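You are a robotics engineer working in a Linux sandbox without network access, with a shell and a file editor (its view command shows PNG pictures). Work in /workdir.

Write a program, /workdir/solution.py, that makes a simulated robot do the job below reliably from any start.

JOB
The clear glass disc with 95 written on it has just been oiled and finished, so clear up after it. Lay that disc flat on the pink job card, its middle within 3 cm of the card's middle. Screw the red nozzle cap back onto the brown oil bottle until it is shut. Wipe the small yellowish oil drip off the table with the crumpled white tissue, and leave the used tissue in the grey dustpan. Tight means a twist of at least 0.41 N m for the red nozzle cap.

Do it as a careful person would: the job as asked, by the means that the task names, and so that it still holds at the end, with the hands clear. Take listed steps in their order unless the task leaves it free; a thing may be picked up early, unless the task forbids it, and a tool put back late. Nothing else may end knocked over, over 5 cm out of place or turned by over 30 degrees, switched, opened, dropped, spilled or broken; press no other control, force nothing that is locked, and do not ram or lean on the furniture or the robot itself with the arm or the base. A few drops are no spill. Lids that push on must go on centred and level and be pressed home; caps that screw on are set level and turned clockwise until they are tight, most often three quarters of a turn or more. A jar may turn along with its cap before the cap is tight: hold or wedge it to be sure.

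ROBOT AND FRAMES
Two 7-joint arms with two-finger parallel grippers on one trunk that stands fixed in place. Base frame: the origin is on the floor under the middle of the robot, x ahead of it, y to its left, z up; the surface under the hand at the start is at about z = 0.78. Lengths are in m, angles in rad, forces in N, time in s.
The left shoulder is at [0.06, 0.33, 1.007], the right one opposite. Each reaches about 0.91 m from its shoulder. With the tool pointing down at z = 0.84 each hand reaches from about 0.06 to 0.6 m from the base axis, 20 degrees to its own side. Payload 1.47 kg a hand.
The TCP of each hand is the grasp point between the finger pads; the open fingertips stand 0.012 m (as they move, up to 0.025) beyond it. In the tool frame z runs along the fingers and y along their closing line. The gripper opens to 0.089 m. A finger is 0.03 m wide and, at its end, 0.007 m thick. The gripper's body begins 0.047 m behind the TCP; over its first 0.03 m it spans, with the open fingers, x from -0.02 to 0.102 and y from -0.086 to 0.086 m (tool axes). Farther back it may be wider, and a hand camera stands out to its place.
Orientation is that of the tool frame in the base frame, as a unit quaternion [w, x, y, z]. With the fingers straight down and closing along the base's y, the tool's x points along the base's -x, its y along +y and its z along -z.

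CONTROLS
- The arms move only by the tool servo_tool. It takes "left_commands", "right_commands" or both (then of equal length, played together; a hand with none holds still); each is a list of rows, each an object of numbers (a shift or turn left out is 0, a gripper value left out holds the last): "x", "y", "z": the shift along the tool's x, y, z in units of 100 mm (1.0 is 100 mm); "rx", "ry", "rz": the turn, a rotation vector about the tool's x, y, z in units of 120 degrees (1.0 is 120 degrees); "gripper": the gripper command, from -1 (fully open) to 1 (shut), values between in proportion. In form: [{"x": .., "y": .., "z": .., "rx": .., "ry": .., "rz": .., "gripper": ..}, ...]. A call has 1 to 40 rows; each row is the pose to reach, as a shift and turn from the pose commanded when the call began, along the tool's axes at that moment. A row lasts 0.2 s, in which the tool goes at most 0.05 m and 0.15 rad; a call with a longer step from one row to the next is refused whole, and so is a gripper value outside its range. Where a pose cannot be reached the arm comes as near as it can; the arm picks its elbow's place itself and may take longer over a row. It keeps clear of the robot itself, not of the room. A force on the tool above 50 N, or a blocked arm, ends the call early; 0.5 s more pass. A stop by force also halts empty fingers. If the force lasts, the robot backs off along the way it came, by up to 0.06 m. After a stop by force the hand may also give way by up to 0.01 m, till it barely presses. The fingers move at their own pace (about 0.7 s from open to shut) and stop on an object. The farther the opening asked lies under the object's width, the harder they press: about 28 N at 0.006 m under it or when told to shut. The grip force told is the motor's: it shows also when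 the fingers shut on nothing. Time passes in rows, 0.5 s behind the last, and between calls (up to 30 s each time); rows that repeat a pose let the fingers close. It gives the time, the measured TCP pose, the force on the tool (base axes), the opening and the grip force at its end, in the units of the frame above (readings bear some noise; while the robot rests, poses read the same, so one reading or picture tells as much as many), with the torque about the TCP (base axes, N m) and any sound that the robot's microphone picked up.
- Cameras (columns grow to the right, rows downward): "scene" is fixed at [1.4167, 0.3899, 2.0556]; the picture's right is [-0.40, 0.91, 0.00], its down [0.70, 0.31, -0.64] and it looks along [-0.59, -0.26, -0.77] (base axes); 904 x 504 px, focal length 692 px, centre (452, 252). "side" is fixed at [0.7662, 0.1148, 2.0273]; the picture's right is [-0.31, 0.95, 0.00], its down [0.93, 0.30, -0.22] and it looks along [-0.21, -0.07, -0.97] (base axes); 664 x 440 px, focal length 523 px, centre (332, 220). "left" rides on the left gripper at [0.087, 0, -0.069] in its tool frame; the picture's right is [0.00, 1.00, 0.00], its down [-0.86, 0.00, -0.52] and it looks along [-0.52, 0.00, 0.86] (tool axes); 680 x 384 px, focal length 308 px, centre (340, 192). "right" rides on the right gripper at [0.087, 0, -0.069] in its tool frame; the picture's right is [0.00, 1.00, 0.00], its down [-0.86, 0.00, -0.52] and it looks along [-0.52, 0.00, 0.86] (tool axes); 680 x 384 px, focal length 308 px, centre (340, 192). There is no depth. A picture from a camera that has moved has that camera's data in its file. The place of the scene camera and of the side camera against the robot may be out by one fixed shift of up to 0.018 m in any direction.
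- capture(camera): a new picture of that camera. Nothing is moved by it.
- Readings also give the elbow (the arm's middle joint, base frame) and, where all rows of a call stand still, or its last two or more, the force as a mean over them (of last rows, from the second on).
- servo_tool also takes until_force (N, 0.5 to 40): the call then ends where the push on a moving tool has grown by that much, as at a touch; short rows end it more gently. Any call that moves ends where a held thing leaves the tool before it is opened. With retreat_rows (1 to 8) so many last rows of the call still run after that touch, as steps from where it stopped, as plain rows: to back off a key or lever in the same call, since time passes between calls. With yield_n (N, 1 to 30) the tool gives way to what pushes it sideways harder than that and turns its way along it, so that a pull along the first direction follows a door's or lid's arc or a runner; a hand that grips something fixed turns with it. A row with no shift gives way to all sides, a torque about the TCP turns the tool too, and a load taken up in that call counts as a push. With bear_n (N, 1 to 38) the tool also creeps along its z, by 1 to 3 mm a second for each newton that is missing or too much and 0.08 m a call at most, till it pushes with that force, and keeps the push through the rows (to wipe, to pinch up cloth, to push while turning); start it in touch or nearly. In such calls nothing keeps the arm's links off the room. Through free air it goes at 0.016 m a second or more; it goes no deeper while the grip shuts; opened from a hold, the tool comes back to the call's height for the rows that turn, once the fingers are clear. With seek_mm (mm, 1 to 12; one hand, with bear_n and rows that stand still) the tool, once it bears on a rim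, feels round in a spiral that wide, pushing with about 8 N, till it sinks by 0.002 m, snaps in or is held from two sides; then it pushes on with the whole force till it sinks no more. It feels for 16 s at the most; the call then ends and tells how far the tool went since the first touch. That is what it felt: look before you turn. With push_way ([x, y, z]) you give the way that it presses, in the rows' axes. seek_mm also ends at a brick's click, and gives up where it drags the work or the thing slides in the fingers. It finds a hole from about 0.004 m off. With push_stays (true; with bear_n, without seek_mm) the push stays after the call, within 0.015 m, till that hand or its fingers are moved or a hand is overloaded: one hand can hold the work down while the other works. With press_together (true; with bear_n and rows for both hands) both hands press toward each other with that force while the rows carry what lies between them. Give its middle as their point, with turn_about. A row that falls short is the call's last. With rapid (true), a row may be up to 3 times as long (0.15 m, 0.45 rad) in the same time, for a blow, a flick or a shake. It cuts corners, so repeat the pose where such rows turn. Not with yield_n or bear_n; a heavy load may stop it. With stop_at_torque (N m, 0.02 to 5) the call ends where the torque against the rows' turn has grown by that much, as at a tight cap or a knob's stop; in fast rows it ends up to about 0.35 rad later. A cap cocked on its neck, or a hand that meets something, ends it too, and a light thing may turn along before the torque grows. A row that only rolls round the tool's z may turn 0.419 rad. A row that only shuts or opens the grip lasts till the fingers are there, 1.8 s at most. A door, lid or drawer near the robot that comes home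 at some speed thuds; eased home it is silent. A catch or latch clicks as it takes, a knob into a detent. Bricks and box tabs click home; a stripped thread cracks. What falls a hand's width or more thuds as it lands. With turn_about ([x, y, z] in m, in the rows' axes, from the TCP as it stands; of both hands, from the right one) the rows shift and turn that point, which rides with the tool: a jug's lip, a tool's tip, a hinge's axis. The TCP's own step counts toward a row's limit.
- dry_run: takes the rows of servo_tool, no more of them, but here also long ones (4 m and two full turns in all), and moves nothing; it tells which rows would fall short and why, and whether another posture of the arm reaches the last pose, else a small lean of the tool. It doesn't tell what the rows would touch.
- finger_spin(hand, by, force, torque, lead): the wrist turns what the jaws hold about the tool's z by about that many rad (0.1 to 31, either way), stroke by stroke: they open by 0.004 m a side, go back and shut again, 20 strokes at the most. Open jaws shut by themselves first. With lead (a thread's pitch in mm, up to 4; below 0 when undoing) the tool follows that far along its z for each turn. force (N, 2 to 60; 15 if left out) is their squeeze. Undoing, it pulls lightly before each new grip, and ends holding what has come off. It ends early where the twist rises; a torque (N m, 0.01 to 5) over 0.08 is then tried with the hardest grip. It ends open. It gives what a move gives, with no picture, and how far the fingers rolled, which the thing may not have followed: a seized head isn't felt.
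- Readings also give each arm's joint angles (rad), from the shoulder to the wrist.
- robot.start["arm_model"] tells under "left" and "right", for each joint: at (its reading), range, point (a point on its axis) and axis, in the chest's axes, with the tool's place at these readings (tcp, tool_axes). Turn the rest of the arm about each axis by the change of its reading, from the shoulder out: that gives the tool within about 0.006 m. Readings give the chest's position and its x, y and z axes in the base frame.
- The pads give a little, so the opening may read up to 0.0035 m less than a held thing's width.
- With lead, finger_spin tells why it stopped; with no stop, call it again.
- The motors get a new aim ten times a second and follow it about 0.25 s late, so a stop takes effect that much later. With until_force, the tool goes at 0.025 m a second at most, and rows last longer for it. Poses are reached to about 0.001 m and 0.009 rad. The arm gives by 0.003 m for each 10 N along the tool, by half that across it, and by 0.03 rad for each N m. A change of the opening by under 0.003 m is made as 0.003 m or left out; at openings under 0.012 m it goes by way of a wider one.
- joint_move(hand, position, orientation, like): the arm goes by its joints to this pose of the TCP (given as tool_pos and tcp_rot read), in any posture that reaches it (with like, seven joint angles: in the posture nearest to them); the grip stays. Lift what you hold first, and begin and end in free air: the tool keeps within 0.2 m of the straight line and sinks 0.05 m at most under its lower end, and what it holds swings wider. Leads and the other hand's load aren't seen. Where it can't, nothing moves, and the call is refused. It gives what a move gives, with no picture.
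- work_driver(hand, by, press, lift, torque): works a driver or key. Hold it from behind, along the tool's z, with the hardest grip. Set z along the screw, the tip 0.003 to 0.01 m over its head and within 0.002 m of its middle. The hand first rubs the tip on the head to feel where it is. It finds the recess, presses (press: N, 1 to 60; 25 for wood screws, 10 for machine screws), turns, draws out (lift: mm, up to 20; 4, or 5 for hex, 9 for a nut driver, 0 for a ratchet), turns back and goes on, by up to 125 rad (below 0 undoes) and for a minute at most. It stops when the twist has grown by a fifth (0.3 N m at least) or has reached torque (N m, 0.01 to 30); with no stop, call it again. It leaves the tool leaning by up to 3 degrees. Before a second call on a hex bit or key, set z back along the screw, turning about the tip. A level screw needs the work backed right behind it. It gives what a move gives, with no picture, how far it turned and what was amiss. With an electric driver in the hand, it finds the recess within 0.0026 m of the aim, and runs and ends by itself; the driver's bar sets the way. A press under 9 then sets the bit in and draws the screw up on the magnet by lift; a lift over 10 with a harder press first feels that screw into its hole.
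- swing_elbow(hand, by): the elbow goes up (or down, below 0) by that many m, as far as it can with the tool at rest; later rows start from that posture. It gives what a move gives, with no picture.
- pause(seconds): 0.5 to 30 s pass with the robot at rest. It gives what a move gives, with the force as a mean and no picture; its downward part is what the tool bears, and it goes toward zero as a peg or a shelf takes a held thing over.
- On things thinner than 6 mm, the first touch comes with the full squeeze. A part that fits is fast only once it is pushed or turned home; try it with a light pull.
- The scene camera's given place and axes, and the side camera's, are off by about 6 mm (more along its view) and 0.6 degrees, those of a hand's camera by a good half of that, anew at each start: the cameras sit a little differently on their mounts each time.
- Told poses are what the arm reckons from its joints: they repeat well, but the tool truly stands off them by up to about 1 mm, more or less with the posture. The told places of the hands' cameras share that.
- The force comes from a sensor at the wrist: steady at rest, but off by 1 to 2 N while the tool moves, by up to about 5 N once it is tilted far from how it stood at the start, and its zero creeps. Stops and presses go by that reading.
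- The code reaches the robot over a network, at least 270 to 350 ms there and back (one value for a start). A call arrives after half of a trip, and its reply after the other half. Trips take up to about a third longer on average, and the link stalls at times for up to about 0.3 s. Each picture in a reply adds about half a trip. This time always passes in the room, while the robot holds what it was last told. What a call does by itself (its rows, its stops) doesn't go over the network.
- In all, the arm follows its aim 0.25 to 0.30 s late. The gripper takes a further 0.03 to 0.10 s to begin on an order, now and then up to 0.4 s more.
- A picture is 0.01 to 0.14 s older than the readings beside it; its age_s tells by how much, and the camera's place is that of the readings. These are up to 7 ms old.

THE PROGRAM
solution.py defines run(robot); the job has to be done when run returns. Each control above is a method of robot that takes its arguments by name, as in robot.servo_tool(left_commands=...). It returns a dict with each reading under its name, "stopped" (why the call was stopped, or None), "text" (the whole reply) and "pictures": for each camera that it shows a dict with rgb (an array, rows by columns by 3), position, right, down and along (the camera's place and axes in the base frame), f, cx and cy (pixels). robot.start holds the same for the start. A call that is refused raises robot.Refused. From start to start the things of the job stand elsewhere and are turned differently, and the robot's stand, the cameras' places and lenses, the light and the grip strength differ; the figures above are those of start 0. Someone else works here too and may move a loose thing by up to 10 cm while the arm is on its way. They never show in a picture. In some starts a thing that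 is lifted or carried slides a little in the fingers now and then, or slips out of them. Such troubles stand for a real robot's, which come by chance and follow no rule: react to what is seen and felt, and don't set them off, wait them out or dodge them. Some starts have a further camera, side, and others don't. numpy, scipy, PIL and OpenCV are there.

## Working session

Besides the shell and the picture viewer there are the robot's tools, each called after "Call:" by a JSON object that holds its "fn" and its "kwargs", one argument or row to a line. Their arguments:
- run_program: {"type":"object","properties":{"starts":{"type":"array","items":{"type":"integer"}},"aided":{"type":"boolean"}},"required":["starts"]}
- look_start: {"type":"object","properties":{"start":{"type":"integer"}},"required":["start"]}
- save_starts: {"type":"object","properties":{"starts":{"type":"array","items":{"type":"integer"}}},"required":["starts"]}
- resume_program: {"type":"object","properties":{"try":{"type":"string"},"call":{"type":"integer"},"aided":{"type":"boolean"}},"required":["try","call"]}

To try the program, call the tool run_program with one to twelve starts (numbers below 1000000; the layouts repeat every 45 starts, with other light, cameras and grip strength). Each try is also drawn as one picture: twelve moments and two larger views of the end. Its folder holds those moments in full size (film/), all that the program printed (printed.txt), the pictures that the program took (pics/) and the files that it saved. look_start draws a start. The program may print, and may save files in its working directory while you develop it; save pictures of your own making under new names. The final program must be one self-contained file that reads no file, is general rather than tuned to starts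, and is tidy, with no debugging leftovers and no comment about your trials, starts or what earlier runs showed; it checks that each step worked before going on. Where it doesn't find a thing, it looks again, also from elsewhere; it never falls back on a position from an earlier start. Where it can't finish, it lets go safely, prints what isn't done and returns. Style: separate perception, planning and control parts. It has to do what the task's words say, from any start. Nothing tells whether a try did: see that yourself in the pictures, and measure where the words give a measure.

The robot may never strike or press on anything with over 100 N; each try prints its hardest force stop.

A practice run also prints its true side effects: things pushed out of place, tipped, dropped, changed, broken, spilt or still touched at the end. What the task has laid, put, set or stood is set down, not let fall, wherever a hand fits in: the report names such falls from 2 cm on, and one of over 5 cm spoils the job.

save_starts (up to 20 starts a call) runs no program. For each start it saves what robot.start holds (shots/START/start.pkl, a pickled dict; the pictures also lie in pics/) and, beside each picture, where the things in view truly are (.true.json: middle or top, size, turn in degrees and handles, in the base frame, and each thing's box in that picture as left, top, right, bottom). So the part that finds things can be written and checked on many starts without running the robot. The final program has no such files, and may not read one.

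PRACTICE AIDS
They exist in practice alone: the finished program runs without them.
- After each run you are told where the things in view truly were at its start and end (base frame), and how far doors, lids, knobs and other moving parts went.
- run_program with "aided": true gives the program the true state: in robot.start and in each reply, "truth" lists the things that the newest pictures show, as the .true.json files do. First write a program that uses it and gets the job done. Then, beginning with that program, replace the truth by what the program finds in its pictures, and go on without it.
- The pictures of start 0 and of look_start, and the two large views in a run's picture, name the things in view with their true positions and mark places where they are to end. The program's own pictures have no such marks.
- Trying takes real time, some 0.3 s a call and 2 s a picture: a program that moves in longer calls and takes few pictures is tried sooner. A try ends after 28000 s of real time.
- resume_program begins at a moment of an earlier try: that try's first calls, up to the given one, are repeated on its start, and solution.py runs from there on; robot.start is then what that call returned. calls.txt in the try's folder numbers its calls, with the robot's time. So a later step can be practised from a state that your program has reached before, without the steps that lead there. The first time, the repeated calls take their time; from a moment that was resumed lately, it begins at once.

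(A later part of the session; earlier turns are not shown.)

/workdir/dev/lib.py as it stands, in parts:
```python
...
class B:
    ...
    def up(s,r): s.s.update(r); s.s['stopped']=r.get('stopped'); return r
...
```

View /workdir/dev/m.png

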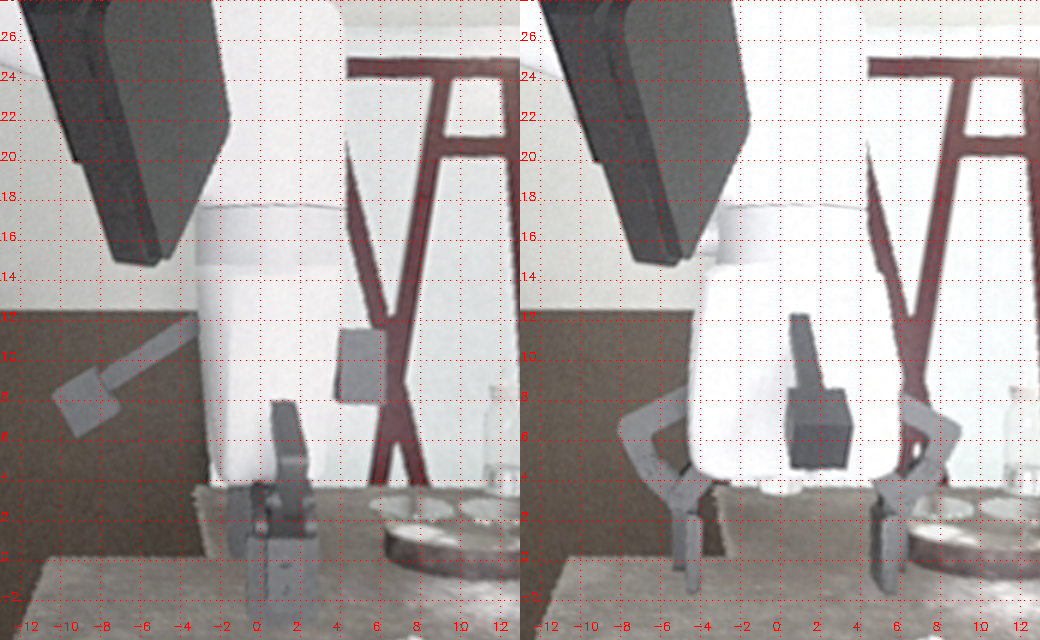

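```bash
cd /workdir/dev
cat > p0_head.py <<'E'
"""Clear up after an oiled glass disc: disc onto the job card, cap onto the bottle,
oil drip wiped up, tissue into the dustpan.

Parts: geometry, perception (pictures to places), planning (places to hand poses),
control (poses to robot calls) and the job's steps, each of which checks its result.

A hand's pose is (x, y, z, heading, lean).  The heading is the compass direction of the
hand's camera side; the lean tips the fingers from straight down toward the heading.
"""
from itertools import combinations

import cv2
import numpy as np
from scipy.optimize import least_squares, minimize
from scipy.sparse import coo_matrix
from scipy.sparse.csgraph import dijkstra
from scipy.spatial.transform import Rotation

# ======================================================================================
# Geometry
# ======================================================================================

TABLE = 0.78
FULL_OPEN = 0.0887
TRAVEL_Z = TABLE + 0.20         # at this TCP height the fingers pass over everything
CAMERA_MOUNT = np.array([0.087, 0.0, -0.069])

DISC_RADIUS, DISC_THICKNESS = 0.0475, 0.005
CARD_SIZE = np.array([0.127, 0.076])
# Outlines of the round things: (radius, height) from the foot up.
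CAP_OUTLINE = [(0.0163, 0.0), (0.0163, 0.015), (0.0095, 0.0165), (0.0085, 0.021),
               (0.0048, 0.022), (0.0024, 0.044)]
BOTTLE_OUTLINE = [(0.023, 0.0), (0.0255, 0.004), (0.0255, 0.074), (0.0235, 0.081),
                  (0.019, 0.087), (0.0132, 0.091), (0.0132, 0.108)]
BOTTLE_HEIGHT = BOTTLE_OUTLINE[-1][1]
# The dustpan in its own axes: origin in the middle of its floor, x toward the lip.
PAN_BACK, PAN_KNEE, PAN_FRONT, PAN_LIP, PAN_HANDLE = -0.083, -0.037, 0.084, 0.129, -0.209
PAN_HALF_WIDTH, PAN_WALL, PAN_FLOOR = 0.12, 0.045, 0.005


def wrap(angle):
    return (angle + np.pi) % (2 * np.pi) - np.pi


def direction(angle):
    return np.stack([np.cos(angle), np.sin(angle)], -1)


def bearing(vector):
    return np.arctan2(vector[..., 1], vector[..., 0])


def distance(a, b):
    """Distance in the table's plane."""
    return np.linalg.norm(np.asarray(a)[..., :2] - np.asarray(b)[..., :2], axis=-1)


def make_pose(xy, z, heading, lean=0.0):
    xy = np.asarray(xy, float)
    return np.stack(np.broadcast_arrays(xy[..., 0], xy[..., 1], z, heading, lean), -1)


def raised(pose, by):
    return pose + np.array([0.0, 0.0, by, 0.0, 0.0])


def tool_axes(pose):
    """Rotation matrices, with the tool's axes as columns, for one pose or many."""
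    c, s = np.cos(pose[..., 3]), np.sin(pose[..., 3])
    cl, sl = np.cos(pose[..., 4]), np.sin(pose[..., 4])
    return np.stack([np.stack([c * cl, s * cl, sl], -1),
                     np.stack([s, -c, 0 * c], -1),
                     np.stack([c * sl, s * sl, -cl], -1)], -1)


def placed(points, place):
    """Points (x, y, height) of a thing that stands at (x, y, yaw), in the base frame."""
    c, s = np.cos(place[2]), np.sin(place[2])
    turn = np.array([[c, s, 0.0], [-s, c, 0.0], [0.0, 0.0, 1.0]])
    return np.asarray(points) @ turn + [place[0], place[1], TABLE]


def fingertip_reach(opening):
    """How far the fingertips stand beyond the TCP; their linkage swings on an arc."""
    return np.interp(opening, [0.0, 0.03, 0.045, 0.06, 0.075, FULL_OPEN],
                     [0.0255, 0.0252, 0.024, 0.0215, 0.0175, 0.0125])


E
cat > p3_control.py <<'E'
# ======================================================================================
# Control
# ======================================================================================

class Setback(Exception):
    """An attempt did not come out as it should; the step may be tried afresh."""


class Link:
    """The robot with its latest readings."""

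    def __init__(self, robot):
        self.robot = robot
        self.readings = dict(robot.start)

    def call(self, control, **arguments):
        try:
            reply = getattr(self.robot, control)(**arguments)
        except self.robot.Refused as refusal:
            raise Setback(f"{control} was refused: {refusal}") from None
        self.readings.update(reply)
        return reply


class Hand:
    """One arm with its gripper and camera."""

    def __init__(self, link, side):
        self.link, self.side = link, side
        self.arm = Arm(link.readings, side)
        self.mount_error = np.zeros(6)

    def reading(self, name):
        return np.array(self.link.readings[f"{self.side}_{name}"])

    @property
    def axes(self):
        return Rotation.from_quat(np.roll(self.reading("tcp_rot"), -1)).as_matrix()

    @property
    def opening(self):
        return float(self.reading("grip_width"))

    @property
    def pose(self):
        """The measured pose, its heading counted along the wrist's range."""
        position, axes = self.reading("tool_pos"), self.axes
        heading = np.arctan2(axes[0, 1], -axes[1, 1])
        lean = np.arctan2(axes[2, 0], -axes[2, 2])
        near = self.arm.bearing_to(position)
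        if lean < STEEPEST_UPRIGHT_LEAN:
            near += self.arm.wrist_sense * self.reading("joint angles")[6]
        return np.array([*position, near + wrap(heading - near), lean])

    def look(self):
        picture = self.link.call("capture", camera=self.side)["pictures"][self.side]
        view = View(picture).remounted(self.mount_error)
        view.hide_fingers(self.reading("tool_pos"), self.axes, self.opening)
        return view

    def servo(self, rows, **options):
        return self.link.call("servo_tool", **{f"{self.side}_commands": rows}, **options)["stopped"]

    def set_opening(self, opening):
        command = float(np.clip(1 - 2 * opening / FULL_OPEN, -1, 1))
        self.servo([{"gripper": command}])

    def follow(self, waypoints, step=0.035, turn=0.12, **options):
        """Goes through the poses; returns why the robot stopped early, or None."""
        poses = densified([self.pose, *waypoints], step, turn)
        while len(poses):
            origin, axes = self.reading("tool_pos"), self.axes
            swept = np.abs(poses[:, 3:] - self.pose[3:]).sum(1)
            count = int(np.clip((np.maximum.accumulate(swept) < 2.6).sum(), 1, 40))
            part, poses = poses[:count], poses[count:]
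            shifts = (part[:, :3] - origin) @ axes / 0.1
            turns = Rotation.from_matrix(axes.T @ tool_axes(part)).as_rotvec() / np.radians(120)
            rows = [dict(zip(("x", "y", "z", "rx", "ry", "rz"), row))
                    for row in np.hstack([shifts, turns]).tolist()]
            stopped = self.servo(rows, **options)
            if stopped:
                return stopped
        return None

    def miss(self, pose):
        """How far the hand is from a pose, a radian counting as 0.1 m."""
        angle = Rotation.from_matrix(self.axes.T @ tool_axes(pose)).magnitude()
        return max(np.linalg.norm(self.reading("tool_pos") - pose[:3]), 0.1 * angle)

    def go(self, *waypoints, within=0.003, **options):
        """Goes through free air, and corrects what is left of the way."""
        stopped = self.follow(waypoints, **options)
        for _ in range(2):
            if not stopped and within < self.miss(waypoints[-1]) < 0.03:
                stopped = self.follow(waypoints[-1:], **options)
        if stopped or self.miss(waypoints[-1]) > within + 0.004:
            raise Setback(f"the {self.side} hand did not get there: {stopped or 'it fell short'}")

    def travel(self, pose, **options):
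        """Rises clear of the table, swings round the shoulder and comes down to the pose."""
        self.go(*self.arm.route(self.pose, pose), **options)

    def swing(self, pose, joints):
        """Goes by the joints, for a change of the arm's posture high above the table."""
        orientation = np.roll(Rotation.from_matrix(tool_axes(pose)).as_quat(), 1)
        reply = self.link.call("joint_move", hand=self.side, position=pose[:3].tolist(),
                               orientation=orientation.tolist(), like=joints.tolist())
        if reply["stopped"] or self.miss(pose) > 0.01:
            raise Setback(f"the {self.side} arm did not change its posture")

    def touch_down(self, pose, force=3.0):
        """Goes slowly toward the pose; tells whether it met something on the way."""
        return self.follow([pose], step=0.003, until_force=force) is not None


E
cat > arm_tmp.py <<'E'
STEEPEST_UPRIGHT_LEAN = 1.2
def densified(waypoints, step, turn):
    """Poses along straight stretches between waypoints, without the first one."""
    poses = []
    for a, b in zip(waypoints[:-1], waypoints[1:]):
        steps = max(np.linalg.norm(b[:3] - a[:3]) / step, np.linalg.norm(b[3:] - a[3:]) / turn)
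        poses.extend(np.linspace(a, b, int(steps) + 2)[1:])
    return np.array(poses)
class Arm:
    def __init__(self,start,side):
        self.shoulder=np.array([0.06,0.33 if side=='left' else -0.33]); self.wrist_sense=1 if side=='left' else -1
    def bearing_to(self,p): return bearing(np.asarray(p)[...,:2]-self.shoulder)
    def route(self,a,b):
        z=max(TRAVEL_Z,min(a[2],b[2])); 
        def polar(p): f=self.bearing_to(p); return np.array([distance(p,self.shoulder),f,max(p[2],TRAVEL_Z),p[3],p[4]])
        w=np.linspace(polar(a),polar(b),2+int(abs(self.bearing_to(a)-self.bearing_to(b))/0.35))
        w[:,:2]=self.shoulder+w[:,:1]*direction(w[:,1])
        return [*w,b]
class View:
    def __init__(s,p): pass
    def remounted(s,e): return s
    def hide_fingers(s,*a): pass
E
cat > collect.py <<'E'
import pickle
def run(robot):
    link=Link(robot); L=Hand(link,'left'); R=Hand(link,'right'); log=[]
    T={t['name']:t for t in robot.start['truth']}
    def look(h,tag):
        p=link.call('capture',camera=h.side)['pictures'][h.side]
        log.append(dict(tag=tag,side=h.side,pic=p,pos=h.reading('tool_pos'),axes=h.axes,opening=h.opening,truth=link.readings['truth']))
    r=np.radians
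    for h,s in ((R,-1),(L,1)):
        log.append(dict(tag='start',side=h.side,pic=robot.start['pictures'][h.side],pos=h.reading('tool_pos'),axes=h.axes,opening=h.opening,truth=robot.start['truth']))
        h.set_opening(0)
        for x,y,hd,ln in [(0.34,0.20,-150,20),(0.42,0.28,-75,20),(0.56,0.22,0,35)]+([(0.76,0.22,-10,40)] if s<0 else []):
            h.travel(make_pose((x,s*y),1.08,s*r(hd),r(ln))); look(h,'survey')
        h.set_opening(FULL_OPEN)
        names=['crumpled tissue'] if s<0 else ['seamed glass disc','job card','red nozzle cap','oil bottle']
        for n in names:
            for t in link.readings['truth']: T[t['name']]=t
            c=np.array(T[n]['centre'][:2]); f=h.arm.bearing_to(c); d=distance(c,h.arm.shoulder)
            c2=h.arm.shoulder+np.clip(d,0.24,0.64)*direction(f)
            h.travel(make_pose(c2,TRAVEL_Z,f)); look(h,n)
            if n=='red nozzle cap' and distance(T['oil bottle']['centre'],c)>0.16:
                h.go(make_pose(c2,0.87,f)); look(h,n+' close')
            if n=='oil bottle':
                h.travel(make_pose(c2,TRAVEL_Z-0.03,f-1.5)); look(h,n+' close')
        h.travel(make_pose((0.30,s*0.52),1.05,s*0.2))
    pickle.dump(log,open('log.pkl','wb'))
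E
cat p0_head.py arm_tmp.py p3_control.py collect.py > ../solution.py
```

```text
(no output)
```

Call:
{"fn": "run_program", "kwargs": {
  "starts": [1,8,16,26,32,35],
  "aided": true
}}

```text
start 1: the program ran to its end; ended at 66 s after 34 calls; force stops 0; side effects: none; picture: runs/016_start1/film.png
truly, at the start (base frame, m): seamed glass disc middle [0.392, 0.244, 0.782], turned -19.0 degrees; job card middle [0.231, 0.297, 0.781], turned -166.0 degrees; oil bottle middle [0.392, 0.06, 0.834], turned 134.0 degrees; crumpled tissue middle [0.484, -0.3, 0.796], its own corners [[0.455, -0.275, 0.78], [0.461, -0.329, 0.792], [0.506, -0.32, 0.78], [0.51, -0.29, 0.79]], 26% lying open; dustpan top [0.87, -0.09, 0.786], turned 53.0 degrees; curled sandpaper middle [0.571, -0.132, 0.801], its own corners [[0.608, -0.157, 0.83], [0.533, -0.11, 0.83], [0.542, -0.094, 0.81], [0.618, -0.14, 0.809]], 36% lying open; red nozzle cap middle [0.49, 0.29, 0.802], turned -90.0 degrees
truly, at the end (base frame, m): seamed glass disc middle [0.392, 0.244, 0.782], turned -19.0 degrees; job card middle [0.231, 0.297, 0.781], turned -166.0 degrees; oil bottle middle [0.392, 0.06, 0.834], turned 134.0 degrees; crumpled tissue middle [0.484, -0.3, 0.796], its own corners [[0.455, -0.275, 0.78], [0.461, -0.329, 0.792], [0.506, -0.32, 0.78], [0.51, -0.29, 0.79]], 26% lying open; dustpan top [0.87, -0.09, 0.786], turned 53.0 degrees; half grindstone middle [0.601, -0.585, 0.796], turned -90.0 degrees; red nozzle cap middle [0.49, 0.29, 0.802], turned -90.0 degrees; blue bottle cap middle [0.438, -0.91, 0.953], turned -70.0 degrees

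start 8: the program ran to its end; ended at 65 s after 34 calls; force stops 0; side effects: none; picture: runs/016_start8/film.png
truly, at the start (base frame, m): seamed glass disc middle [0.358, 0.059, 0.782], turned 94.0 degrees; job card middle [0.342, 0.203, 0.781], turned -96.0 degrees; oil bottle middle [0.73, 0.19, 0.834], turned 167.0 degrees; crumpled tissue middle [0.534, -0.3, 0.796], its own corners [[0.505, -0.275, 0.78], [0.511, -0.329, 0.792], [0.556, -0.32, 0.78], [0.56, -0.29, 0.79]], 26% lying open; dustpan top [0.867, -0.115, 0.785], turned -154.0 degrees; red nozzle cap middle [0.54, 0.29, 0.802], turned -90.0 degrees; curled sandpaper middle [0.621, -0.132, 0.801], its own corners [[0.658, -0.157, 0.83], [0.583, -0.11, 0.83], [0.592, -0.094, 0.81], [0.668, -0.14, 0.809]], 36% lying open
truly, at the end (base frame, m): seamed glass disc middle [0.358, 0.059, 0.782], turned 94.0 degrees; job card middle [0.342, 0.203, 0.781], turned -96.0 degrees; oil bottle middle [0.73, 0.19, 0.834], turned 167.0 degrees; crumpled tissue middle [0.534, -0.3, 0.796], its own corners [[0.505, -0.275, 0.78], [0.511, -0.329, 0.792], [0.556, -0.32, 0.78], [0.56, -0.29, 0.79]], 26% lying open; dustpan top [0.867, -0.115, 0.785], turned -154.0 degrees; red nozzle cap middle [0.54, 0.29, 0.802], turned -90.0 degrees; half grindstone middle [0.651, -0.585, 0.796], turned -90.0 degrees; blue bottle cap middle [0.488, -0.91, 0.953], turned -70.0 degrees

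start 16: the program ran to its end; ended at 60 s after 32 calls; force stops 0; side effects: none; picture: runs/016_start16/film.png
truly, at the start (base frame, m): seamed glass disc middle [0.409, 0.055, 0.782], turned 58.0 degrees; job card middle [0.325, 0.336, 0.781], turned -172.0 degrees; oil bottle middle [0.554, 0.237, 0.834], turned 134.0 degrees; crumpled tissue middle [0.484, -0.25, 0.796], its own corners [[0.455, -0.225, 0.78], [0.461, -0.279, 0.792], [0.506, -0.27, 0.78], [0.51, -0.24, 0.79]], 26% lying open; dustpan top [0.827, -0.171, 0.785], turned -113.0 degrees; curled sandpaper middle [0.571, -0.082, 0.801], its own corners [[0.608, -0.107, 0.83], [0.533, -0.06, 0.83], [0.542, -0.044, 0.81], [0.618, -0.09, 0.809]], 36% lying open; red nozzle cap middle [0.49, 0.34, 0.802], turned -90.0 degrees
truly, at the end (base frame, m): seamed glass disc middle [0.409, 0.055, 0.782], turned 58.0 degrees; job card middle [0.325, 0.336, 0.781], turned -172.0 degrees; oil bottle middle [0.554, 0.237, 0.834], turned 134.0 degrees; crumpled tissue middle [0.484, -0.25, 0.796], its own corners [[0.455, -0.225, 0.78], [0.461, -0.279, 0.792], [0.506, -0.27, 0.78], [0.51, -0.24, 0.79]], 26% lying open; dustpan top [0.827, -0.171, 0.785], turned -113.0 degrees; red nozzle cap middle [0.49, 0.34, 0.802], turned -90.0 degrees; blue bottle cap middle [0.438, -0.86, 0.953], turned -70.0 degrees; half grindstone middle [0.601, -0.535, 0.796], turned -90.0 degrees; water bottle middle [0.438, -0.86, 0.869], turned -70.0 degrees

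start 26: the program ran to its end; ended at 71 s after 34 calls; force stops 0; side effects: none; picture: runs/016_start26/film.png
truly, at the start (base frame, m): seamed glass disc middle [0.251, -0.025, 0.782], turned -150.0 degrees; job card middle [0.361, 0.4, 0.781], turned 110.0 degrees; oil bottle middle [0.364, 0.029, 0.834], turned 179.0 degrees; crumpled tissue middle [0.484, -0.3, 0.796], its own corners [[0.455, -0.275, 0.78], [0.461, -0.329, 0.792], [0.506, -0.32, 0.78], [0.51, -0.29, 0.79]], 26% lying open; dustpan top [0.88, -0.176, 0.785], turned -67.0 degrees; curled sandpaper middle [0.571, -0.132, 0.801], its own corners [[0.608, -0.157, 0.83], [0.533, -0.11, 0.83], [0.542, -0.094, 0.81], [0.618, -0.14, 0.809]], 36% lying open; red nozzle cap middle [0.49, 0.29, 0.802], turned -90.0 degrees
truly, at the end (base frame, m): seamed glass disc middle [0.251, -0.025, 0.782], turned -150.0 degrees; job card middle [0.361, 0.4, 0.781], turned 110.0 degrees; oil bottle middle [0.364, 0.029, 0.834], turned 179.0 degrees; crumpled tissue middle [0.484, -0.3, 0.796], its own corners [[0.455, -0.275, 0.78], [0.461, -0.329, 0.792], [0.506, -0.32, 0.78], [0.51, -0.29, 0.79]], 26% lying open; dustpan top [0.88, -0.176, 0.785], turned -67.0 degrees; half grindstone middle [0.601, -0.585, 0.796], turned -90.0 degrees; red nozzle cap middle [0.49, 0.29, 0.802], turned -90.0 degrees; blue bottle cap middle [0.438, -0.91, 0.953], turned -70.0 degrees

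start 32: the program ran to its end; ended at 63 s after 32 calls; force stops 0; side effects: none; picture: runs/016_start32/film.png
truly, at the start (base frame, m): seamed glass disc middle [0.314, 0.063, 0.782], turned -111.0 degrees; job card middle [0.212, 0.285, 0.781], turned 85.0 degrees; oil bottle middle [0.601, 0.214, 0.834], turned -122.0 degrees; crumpled tissue middle [0.484, -0.3, 0.796], its own corners [[0.455, -0.275, 0.78], [0.461, -0.329, 0.792], [0.506, -0.32, 0.78], [0.51, -0.29, 0.79]], 26% lying open; dustpan top [0.777, -0.069, 0.786], turned 104.0 degrees; red nozzle cap middle [0.49, 0.29, 0.802], turned -90.0 degrees; curled sandpaper middle [0.571, -0.132, 0.801], its own corners [[0.608, -0.157, 0.83], [0.533, -0.11, 0.83], [0.542, -0.094, 0.81], [0.618, -0.14, 0.809]], 36% lying open
truly, at the end (base frame, m): seamed glass disc middle [0.314, 0.063, 0.782], turned -111.0 degrees; job card middle [0.212, 0.285, 0.781], turned 85.0 degrees; oil bottle middle [0.601, 0.214, 0.834], turned -122.0 degrees; crumpled tissue middle [0.484, -0.3, 0.796], its own corners [[0.455, -0.275, 0.78], [0.461, -0.329, 0.792], [0.506, -0.32, 0.78], [0.51, -0.29, 0.79]], 26% lying open; dustpan top [0.777, -0.069, 0.786], turned 104.0 degrees; half grindstone middle [0.601, -0.585, 0.796], turned -90.0 degrees; red nozzle cap middle [0.49, 0.29, 0.802], turned -90.0 degrees

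start 35: the program ran to its end; ended at 60 s after 32 calls; force stops 0; side effects: none; picture: runs/016_start35/film.png
truly, at the start (base frame, m): seamed glass disc middle [0.238, 0.186, 0.782], turned -12.0 degrees; job card middle [0.339, 0.437, 0.781], turned -79.0 degrees; oil bottle middle [0.37, 0.265, 0.834], turned -27.0 degrees; crumpled tissue middle [0.484, -0.3, 0.796], its own corners [[0.455, -0.275, 0.78], [0.461, -0.329, 0.792], [0.506, -0.32, 0.78], [0.51, -0.29, 0.79]], 26% lying open; dustpan top [0.856, -0.171, 0.785], turned 145.0 degrees; curled sandpaper middle [0.571, -0.132, 0.801], its own corners [[0.608, -0.157, 0.83], [0.533, -0.11, 0.83], [0.542, -0.094, 0.81], [0.618, -0.14, 0.809]], 36% lying open; red nozzle cap middle [0.49, 0.29, 0.802], turned -90.0 degrees
truly, at the end (base frame, m): seamed glass disc middle [0.238, 0.186, 0.782], turned -12.0 degrees; job card middle [0.339, 0.437, 0.781], turned -79.0 degrees; oil bottle middle [0.37, 0.265, 0.834], turned -27.0 degrees; crumpled tissue middle [0.484, -0.3, 0.796], its own corners [[0.455, -0.275, 0.78], [0.461, -0.329, 0.792], [0.506, -0.32, 0.78], [0.51, -0.29, 0.79]], 26% lying open; dustpan top [0.856, -0.171, 0.785], turned 145.0 degrees; half grindstone middle [0.601, -0.585, 0.796], turned -90.0 degrees; red nozzle cap middle [0.49, 0.29, 0.802], turned -90.0 degrees; blue bottle cap middle [0.438, -0.91, 0.953], turned -70.0 degrees
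```

```bash
ls /workdir/runs | tail -7
```

```text
015_start0
016_start1
016_start16
016_start26
016_start32
016_start35
016_start8
```

```bash
cd /workdir/dev && ls -la && cat p0_head.py && cat p3_control.py
```

```text
total 1180
drwxr-xr-x 3 agent agent   4096 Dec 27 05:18 .
drwxr-xr-x 7 agent agent   4096 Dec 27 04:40 ..
drwxr-xr-x 2 agent agent   4096 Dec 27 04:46 __pycache__
-rw-r--r-- 1 agent agent   1106 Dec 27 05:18 arm_tmp.py
-rw-r--r-- 1 agent agent   1615 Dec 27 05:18 collect.py
-rw-r--r-- 1 agent agent    881 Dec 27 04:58 common.py
-rw-r--r-- 1 agent agent   1406 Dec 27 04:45 kin.py
-rw-r--r-- 1 agent agent   2435 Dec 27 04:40 lib.py
-rw-r--r-- 1 agent agent 812460 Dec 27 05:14 m.png
-rw-r--r-- 1 agent agent 317594 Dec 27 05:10 m1.png
-rw-r--r-- 1 agent agent    794 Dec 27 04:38 mont.py
-rw-r--r-- 1 agent agent    520 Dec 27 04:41 mp.py
-rw-r--r-- 1 agent agent    695 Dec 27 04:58 oil.py
-rw-r--r-- 1 agent agent   3331 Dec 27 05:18 p0_head.py
-rw-r--r-- 1 agent agent   4963 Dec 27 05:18 p3_control.py
-rw-r--r-- 1 agent agent    554 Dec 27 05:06 show2.sh
-rw-r--r-- 1 agent agent    777 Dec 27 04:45 t1.py
-rw-r--r-- 1 agent agent   2048 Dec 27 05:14 t2.py
"""Clear up after an oiled glass disc: disc onto the job card, cap onto the bottle,
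oil drip wiped up, tissue into the dustpan.

Parts: geometry, perception (pictures to places), planning (places to hand poses),
control (poses to robot calls) and the job's steps, each of which checks its result.

A hand's pose is (x, y, z, heading, lean).  The heading is the compass direction of the
hand's camera side; the lean tips the fingers from straight down toward the heading.
"""
from itertools import combinations

import cv2
import numpy as np
from scipy.optimize import least_squares, minimize
from scipy.sparse import coo_matrix
from scipy.sparse.csgraph import dijkstra
from scipy.spatial.transform import Rotation

# ======================================================================================
# Geometry
# ======================================================================================

TABLE = 0.78
FULL_OPEN = 0.0887
TRAVEL_Z = TABLE + 0.20         # at this TCP height the fingers pass over everything
CAMERA_MOUNT = np.array([0.087, 0.0, -0.069])

DISC_RADIUS, DISC_THICKNESS = 0.0475, 0.005
CARD_SIZE = np.array([0.127, 0.076])
# Outlines of the round things: (radius, height) from the foot up.
CAP_OUTLINE = [(0.0163, 0.0), (0.0163, 0.015), (0.0095, 0.0165), (0.0085, 0.021),
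               (0.0048, 0.022), (0.0024, 0.044)]
BOTTLE_OUTLINE = [(0.023, 0.0), (0.0255, 0.004), (0.0255, 0.074), (0.0235, 0.081),
                  (0.019, 0.087), (0.0132, 0.091), (0.0132, 0.108)]
BOTTLE_HEIGHT = BOTTLE_OUTLINE[-1][1]
# The dustpan in its own axes: origin in the middle of its floor, x toward the lip.
PAN_BACK, PAN_KNEE, PAN_FRONT, PAN_LIP, PAN_HANDLE = -0.083, -0.037, 0.084, 0.129, -0.209
PAN_HALF_WIDTH, PAN_WALL, PAN_FLOOR = 0.12, 0.045, 0.005


def wrap(angle):
    return (angle + np.pi) % (2 * np.pi) - np.pi


def direction(angle):
    return np.stack([np.cos(angle), np.sin(angle)], -1)


def bearing(vector):
    return np.arctan2(vector[..., 1], vector[..., 0])


def distance(a, b):
    """Distance in the table's plane."""
    return np.linalg.norm(np.asarray(a)[..., :2] - np.asarray(b)[..., :2], axis=-1)


def make_pose(xy, z, heading, lean=0.0):
    xy = np.asarray(xy, float)
    return np.stack(np.broadcast_arrays(xy[..., 0], xy[..., 1], z, heading, lean), -1)


def raised(pose, by):
    return pose + np.array([0.0, 0.0, by, 0.0, 0.0])


def tool_axes(pose):
    """Rotation matrices, with the tool's axes as columns, for one pose or many."""
    c, s = np.cos(pose[..., 3]), np.sin(pose[..., 3])
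    cl, sl = np.cos(pose[..., 4]), np.sin(pose[..., 4])
    return np.stack([np.stack([c * cl, s * cl, sl], -1),
                     np.stack([s, -c, 0 * c], -1),
                     np.stack([c * sl, s * sl, -cl], -1)], -1)


def placed(points, place):
    """Points (x, y, height) of a thing that stands at (x, y, yaw), in the base frame."""
    c, s = np.cos(place[2]), np.sin(place[2])
    turn = np.array([[c, s, 0.0], [-s, c, 0.0], [0.0, 0.0, 1.0]])
    return np.asarray(points) @ turn + [place[0], place[1], TABLE]


def fingertip_reach(opening):
    """How far the fingertips stand beyond the TCP; their linkage swings on an arc."""
    return np.interp(opening, [0.0, 0.03, 0.045, 0.06, 0.075, FULL_OPEN],
                     [0.0255, 0.0252, 0.024, 0.0215, 0.0175, 0.0125])


# ======================================================================================
# Control
# ======================================================================================

class Setback(Exception):
    """An attempt did not come out as it should; the step may be tried afresh."""


class Link:
    """The robot with its latest readings."""

    def __init__(self, robot):
        self.robot = robot
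        self.readings = dict(robot.start)

    def call(self, control, **arguments):
        try:
            reply = getattr(self.robot, control)(**arguments)
        except self.robot.Refused as refusal:
            raise Setback(f"{control} was refused: {refusal}") from None
        self.readings.update(reply)
        return reply


class Hand:
    """One arm with its gripper and camera."""

    def __init__(self, link, side):
        self.link, self.side = link, side
        self.arm = Arm(link.readings, side)
        self.mount_error = np.zeros(6)

    def reading(self, name):
        return np.array(self.link.readings[f"{self.side}_{name}"])

    @property
    def axes(self):
        return Rotation.from_quat(np.roll(self.reading("tcp_rot"), -1)).as_matrix()

    @property
    def opening(self):
        return float(self.reading("grip_width"))

    @property
    def pose(self):
        """The measured pose, its heading counted along the wrist's range."""
        position, axes = self.reading("tool_pos"), self.axes
        heading = np.arctan2(axes[0, 1], -axes[1, 1])
        lean = np.arctan2(axes[2, 0], -axes[2, 2])
        near = self.arm.bearing_to(position)
        if lean < STEEPEST_UPRIGHT_LEAN:
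            near += self.arm.wrist_sense * self.reading("joint angles")[6]
        return np.array([*position, near + wrap(heading - near), lean])

    def look(self):
        picture = self.link.call("capture", camera=self.side)["pictures"][self.side]
        view = View(picture).remounted(self.mount_error)
        view.hide_fingers(self.reading("tool_pos"), self.axes, self.opening)
        return view

    def servo(self, rows, **options):
        return self.link.call("servo_tool", **{f"{self.side}_commands": rows}, **options)["stopped"]

    def set_opening(self, opening):
        command = float(np.clip(1 - 2 * opening / FULL_OPEN, -1, 1))
        self.servo([{"gripper": command}])

    def follow(self, waypoints, step=0.035, turn=0.12, **options):
        """Goes through the poses; returns why the robot stopped early, or None."""
        poses = densified([self.pose, *waypoints], step, turn)
        while len(poses):
            origin, axes = self.reading("tool_pos"), self.axes
            swept = np.abs(poses[:, 3:] - self.pose[3:]).sum(1)
            count = int(np.clip((np.maximum.accumulate(swept) < 2.6).sum(), 1, 40))
            part, poses = poses[:count], poses[count:]
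            shifts = (part[:, :3] - origin) @ axes / 0.1
            turns = Rotation.from_matrix(axes.T @ tool_axes(part)).as_rotvec() / np.radians(120)
            rows = [dict(zip(("x", "y", "z", "rx", "ry", "rz"), row))
                    for row in np.hstack([shifts, turns]).tolist()]
            stopped = self.servo(rows, **options)
            if stopped:
                return stopped
        return None

    def miss(self, pose):
        """How far the hand is from a pose, a radian counting as 0.1 m."""
        angle = Rotation.from_matrix(self.axes.T @ tool_axes(pose)).magnitude()
        return max(np.linalg.norm(self.reading("tool_pos") - pose[:3]), 0.1 * angle)

    def go(self, *waypoints, within=0.003, **options):
        """Goes through free air, and corrects what is left of the way."""
        stopped = self.follow(waypoints, **options)
        for _ in range(2):
            if not stopped and within < self.miss(waypoints[-1]) < 0.03:
                stopped = self.follow(waypoints[-1:], **options)
        if stopped or self.miss(waypoints[-1]) > within + 0.004:
            raise Setback(f"the {self.side} hand did not get there: {stopped or 'it fell short'}")

    def travel(self, pose, **options):
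        """Rises clear of the table, swings round the shoulder and comes down to the pose."""
        self.go(*self.arm.route(self.pose, pose), **options)

    def swing(self, pose, joints):
        """Goes by the joints, for a change of the arm's posture high above the table."""
        orientation = np.roll(Rotation.from_matrix(tool_axes(pose)).as_quat(), 1)
        reply = self.link.call("joint_move", hand=self.side, position=pose[:3].tolist(),
                               orientation=orientation.tolist(), like=joints.tolist())
        if reply["stopped"] or self.miss(pose) > 0.01:
            raise Setback(f"the {self.side} arm did not change its posture")

    def touch_down(self, pose, force=3.0):
        """Goes slowly toward the pose; tells whether it met something on the way."""
        return self.follow([pose], step=0.003, until_force=force) is not None
```

```bash
cd /workdir/dev && cat arm_tmp.py collect.py common.py kin.py mont.py mp.py
```

```text
STEEPEST_UPRIGHT_LEAN = 1.2
def densified(waypoints, step, turn):
    """Poses along straight stretches between waypoints, without the first one."""
    poses = []
    for a, b in zip(waypoints[:-1], waypoints[1:]):
        steps = max(np.linalg.norm(b[:3] - a[:3]) / step, np.linalg.norm(b[3:] - a[3:]) / turn)
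        poses.extend(np.linspace(a, b, int(steps) + 2)[1:])
    return np.array(poses)
class Arm:
    def __init__(self,start,side):
        self.shoulder=np.array([0.06,0.33 if side=='left' else -0.33]); self.wrist_sense=1 if side=='left' else -1
    def bearing_to(self,p): return bearing(np.asarray(p)[...,:2]-self.shoulder)
    def route(self,a,b):
        z=max(TRAVEL_Z,min(a[2],b[2])); 
        def polar(p): f=self.bearing_to(p); return np.array([distance(p,self.shoulder),f,max(p[2],TRAVEL_Z),p[3],p[4]])
        w=np.linspace(polar(a),polar(b),2+int(abs(self.bearing_to(a)-self.bearing_to(b))/0.35))
        w[:,:2]=self.shoulder+w[:,:1]*direction(w[:,1])
        return [*w,b]
class View:
    def __init__(s,p): pass
    def remounted(s,e): return s
    def hide_fingers(s,*a): pass
import pickle
def run(robot):
    link=Link(robot); L=Hand(link,'left'); R=Hand(link,'right'); log=[]
    T={t['name']:t for t in robot.start['truth']}
    def look(h,tag):
        p=link.call('capture',camera=h.side)['pictures'][h.side]
        log.append(dict(tag=tag,side=h.side,pic=p,pos=h.reading('tool_pos'),axes=h.axes,opening=h.opening,truth=link.readings['truth']))
    r=np.radians
    for h,s in ((R,-1),(L,1)):
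        log.append(dict(tag='start',side=h.side,pic=robot.start['pictures'][h.side],pos=h.reading('tool_pos'),axes=h.axes,opening=h.opening,truth=robot.start['truth']))
        h.set_opening(0)
        for x,y,hd,ln in [(0.34,0.20,-150,20),(0.42,0.28,-75,20),(0.56,0.22,0,35)]+([(0.76,0.22,-10,40)] if s<0 else []):
            h.travel(make_pose((x,s*y),1.08,s*r(hd),r(ln))); look(h,'survey')
        h.set_opening(FULL_OPEN)
        names=['crumpled tissue'] if s<0 else ['seamed glass disc','job card','red nozzle cap','oil bottle']
        for n in names:
            for t in link.readings['truth']: T[t['name']]=t
            c=np.array(T[n]['centre'][:2]); f=h.arm.bearing_to(c); d=distance(c,h.arm.shoulder)
            c2=h.arm.shoulder+np.clip(d,0.24,0.64)*direction(f)
            h.travel(make_pose(c2,TRAVEL_Z,f)); look(h,n)
            if n=='red nozzle cap' and distance(T['oil bottle']['centre'],c)>0.16:
                h.go(make_pose(c2,0.87,f)); look(h,n+' close')
            if n=='oil bottle':
                h.travel(make_pose(c2,TRAVEL_Z-0.03,f-1.5)); look(h,n+' close')
        h.travel(make_pose((0.30,s*0.52),1.05,s*0.2))
    pickle.dump(log,open('log.pkl','wb'))
import pickle, json, glob, os, numpy as np
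def load(s):
    d=pickle.load(open(f'/workdir/shots/{s}/start.pkl','rb'))
    T={}
    for f in glob.glob(f'/workdir/shots/{s}/pics/*.true.json'):
        for t in json.load(open(f))['things']:
            T.setdefault(t['name'],t)
    return d,T
import cv2
def loadpic(f):
    p=json.load(open(f.replace('.png','.json'))); p={k:np.array(v) if isinstance(v,list) else v for k,v in p.items()}
    p['rgb']=cv2.imread(f)[:,:,::-1].copy(); return p
def proj(p,X):
    d=X-p['position']; z=d@p['along']
    return np.stack([p['cx']+p['f']*(d@p['right'])/z,p['cy']+p['f']*(d@p['down'])/z],-1)
def ortho(p,c,half,res,z=0.78):
    a=np.arange(-half,half,res); X,Y=np.meshgrid(c[0]+a,c[1]+a,indexing='ij')
    uv=proj(p,np.stack([X,Y,np.full_like(X,z)],-1)).astype(np.float32)
    return cv2.remap(p['rgb'],uv[...,0],uv[...,1],cv2.INTER_LINEAR)
import numpy as np
from scipy.spatial.transform import Rotation as Ro
class Kin:
    def __init__(s,start,h):
        m=start['arm_model'][h]; c=np.array(start['chest position']); A=np.array(start['chest axes']).T
        s.at=np.array(m['at']); s.lo,s.hi=np.array(m['range']).T
        s.pt=np.array(m['point'])@A.T+c; ax=np.array(m['axis'])@A.T; s.ax=ax/np.linalg.norm(ax,axis=1)[:,None]
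        s.p0=A@m['tcp']+c; s.R0=A@np.array(m['tool_axes']).T
    def fk(s,q):
        q=np.atleast_2d(q); n=len(q); R=np.tile(np.eye(3),(n,1,1)); t=np.zeros((n,3)); P=[];X=[]
        for i in range(7):
            P.append(R@s.pt[i]+t); X.append(R@s.ax[i])
            Ri=Ro.from_rotvec((q[:,i]-s.at[i])[:,None]*s.ax[i]).as_matrix()
            R=R@Ri; t=P[-1]-R@s.pt[i]
        return R@s.p0+t,R@s.R0,np.stack(P,1),np.stack(X,1)
    def ik(s,p,R,q,it=60,margin=0.05):
        q=np.array(q,float)
        for _ in range(it):
            pp,RR,P,X=s.fk(q)
            e=np.concatenate([p-pp,0.25*Ro.from_matrix(R@RR.transpose(0,2,1)).as_rotvec()],1)
            J=np.concatenate([np.cross(X,pp[:,None]-P),0.25*X],2).transpose(0,2,1)
            dq=(J.transpose(0,2,1)@np.linalg.solve(J@J.transpose(0,2,1)+1e-4*np.eye(6),e[...,None]))[...,0]
            dq*=np.minimum(1,0.4/np.maximum(np.abs(dq).max(1),1e-9))[:,None]
            q=np.clip(q+dq,s.lo+margin,s.hi-margin)
        return q,np.linalg.norm(e,axis=1)<1e-3
from common import *
import cv2,sys
def montage(ims,cols,path,scale=1.0):
    ims=[cv2.resize(i,None,fx=scale,fy=scale,interpolation=cv2.INTER_AREA if scale<1 else cv2.INTER_CUBIC) for i in ims]
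    h=max(i.shape[0] for i in ims);w=max(i.shape[1] for i in ims)
    rows=(len(ims)+cols-1)//cols
    M=np.zeros((rows*h,cols*w,3),np.uint8)
    for k,i in enumerate(ims):
        M[(k//cols)*h:(k//cols)*h+i.shape[0],(k%cols)*w:(k%cols)*w+i.shape[1]]=i
    cv2.imwrite(path,M[:,:,::-1])
if __name__=='__main__':
    cam=sys.argv[1]; ss=[int(x) for x in sys.argv[4:]]
    ims=[]
    for s in ss:
        d,T=load(s); im=d['pictures'][cam]['rgb'].copy()
        cv2.putText(im,str(s),(5,25),0,0.8,(255,0,0),2); ims.append(im)
    montage(ims,int(sys.argv[2]),'/workdir/dev/m.png',float(sys.argv[3]))
import sys,glob,cv2,os
from mont import montage
# usage: mp.py run cols scale [pattern...]
run=sorted(glob.glob(f'/workdir/runs/{sys.argv[1]}*'))[0]
fs=[]
for p in (sys.argv[4:] or ['*']):
    fs+=[f for f in sorted(glob.glob(f'{run}/pics/{p}.png')) if not (p=='*' and os.path.basename(f).startswith('000'))]
ims=[]
for f in fs:
    im=cv2.imread(f)[:,:,::-1].copy(); cv2.putText(im,os.path.basename(f)[:-4],(5,25),0,0.8,(255,0,0),2); ims.append(im)
montage(ims,int(sys.argv[2]),'/workdir/dev/m.png',float(sys.argv[3]))
```

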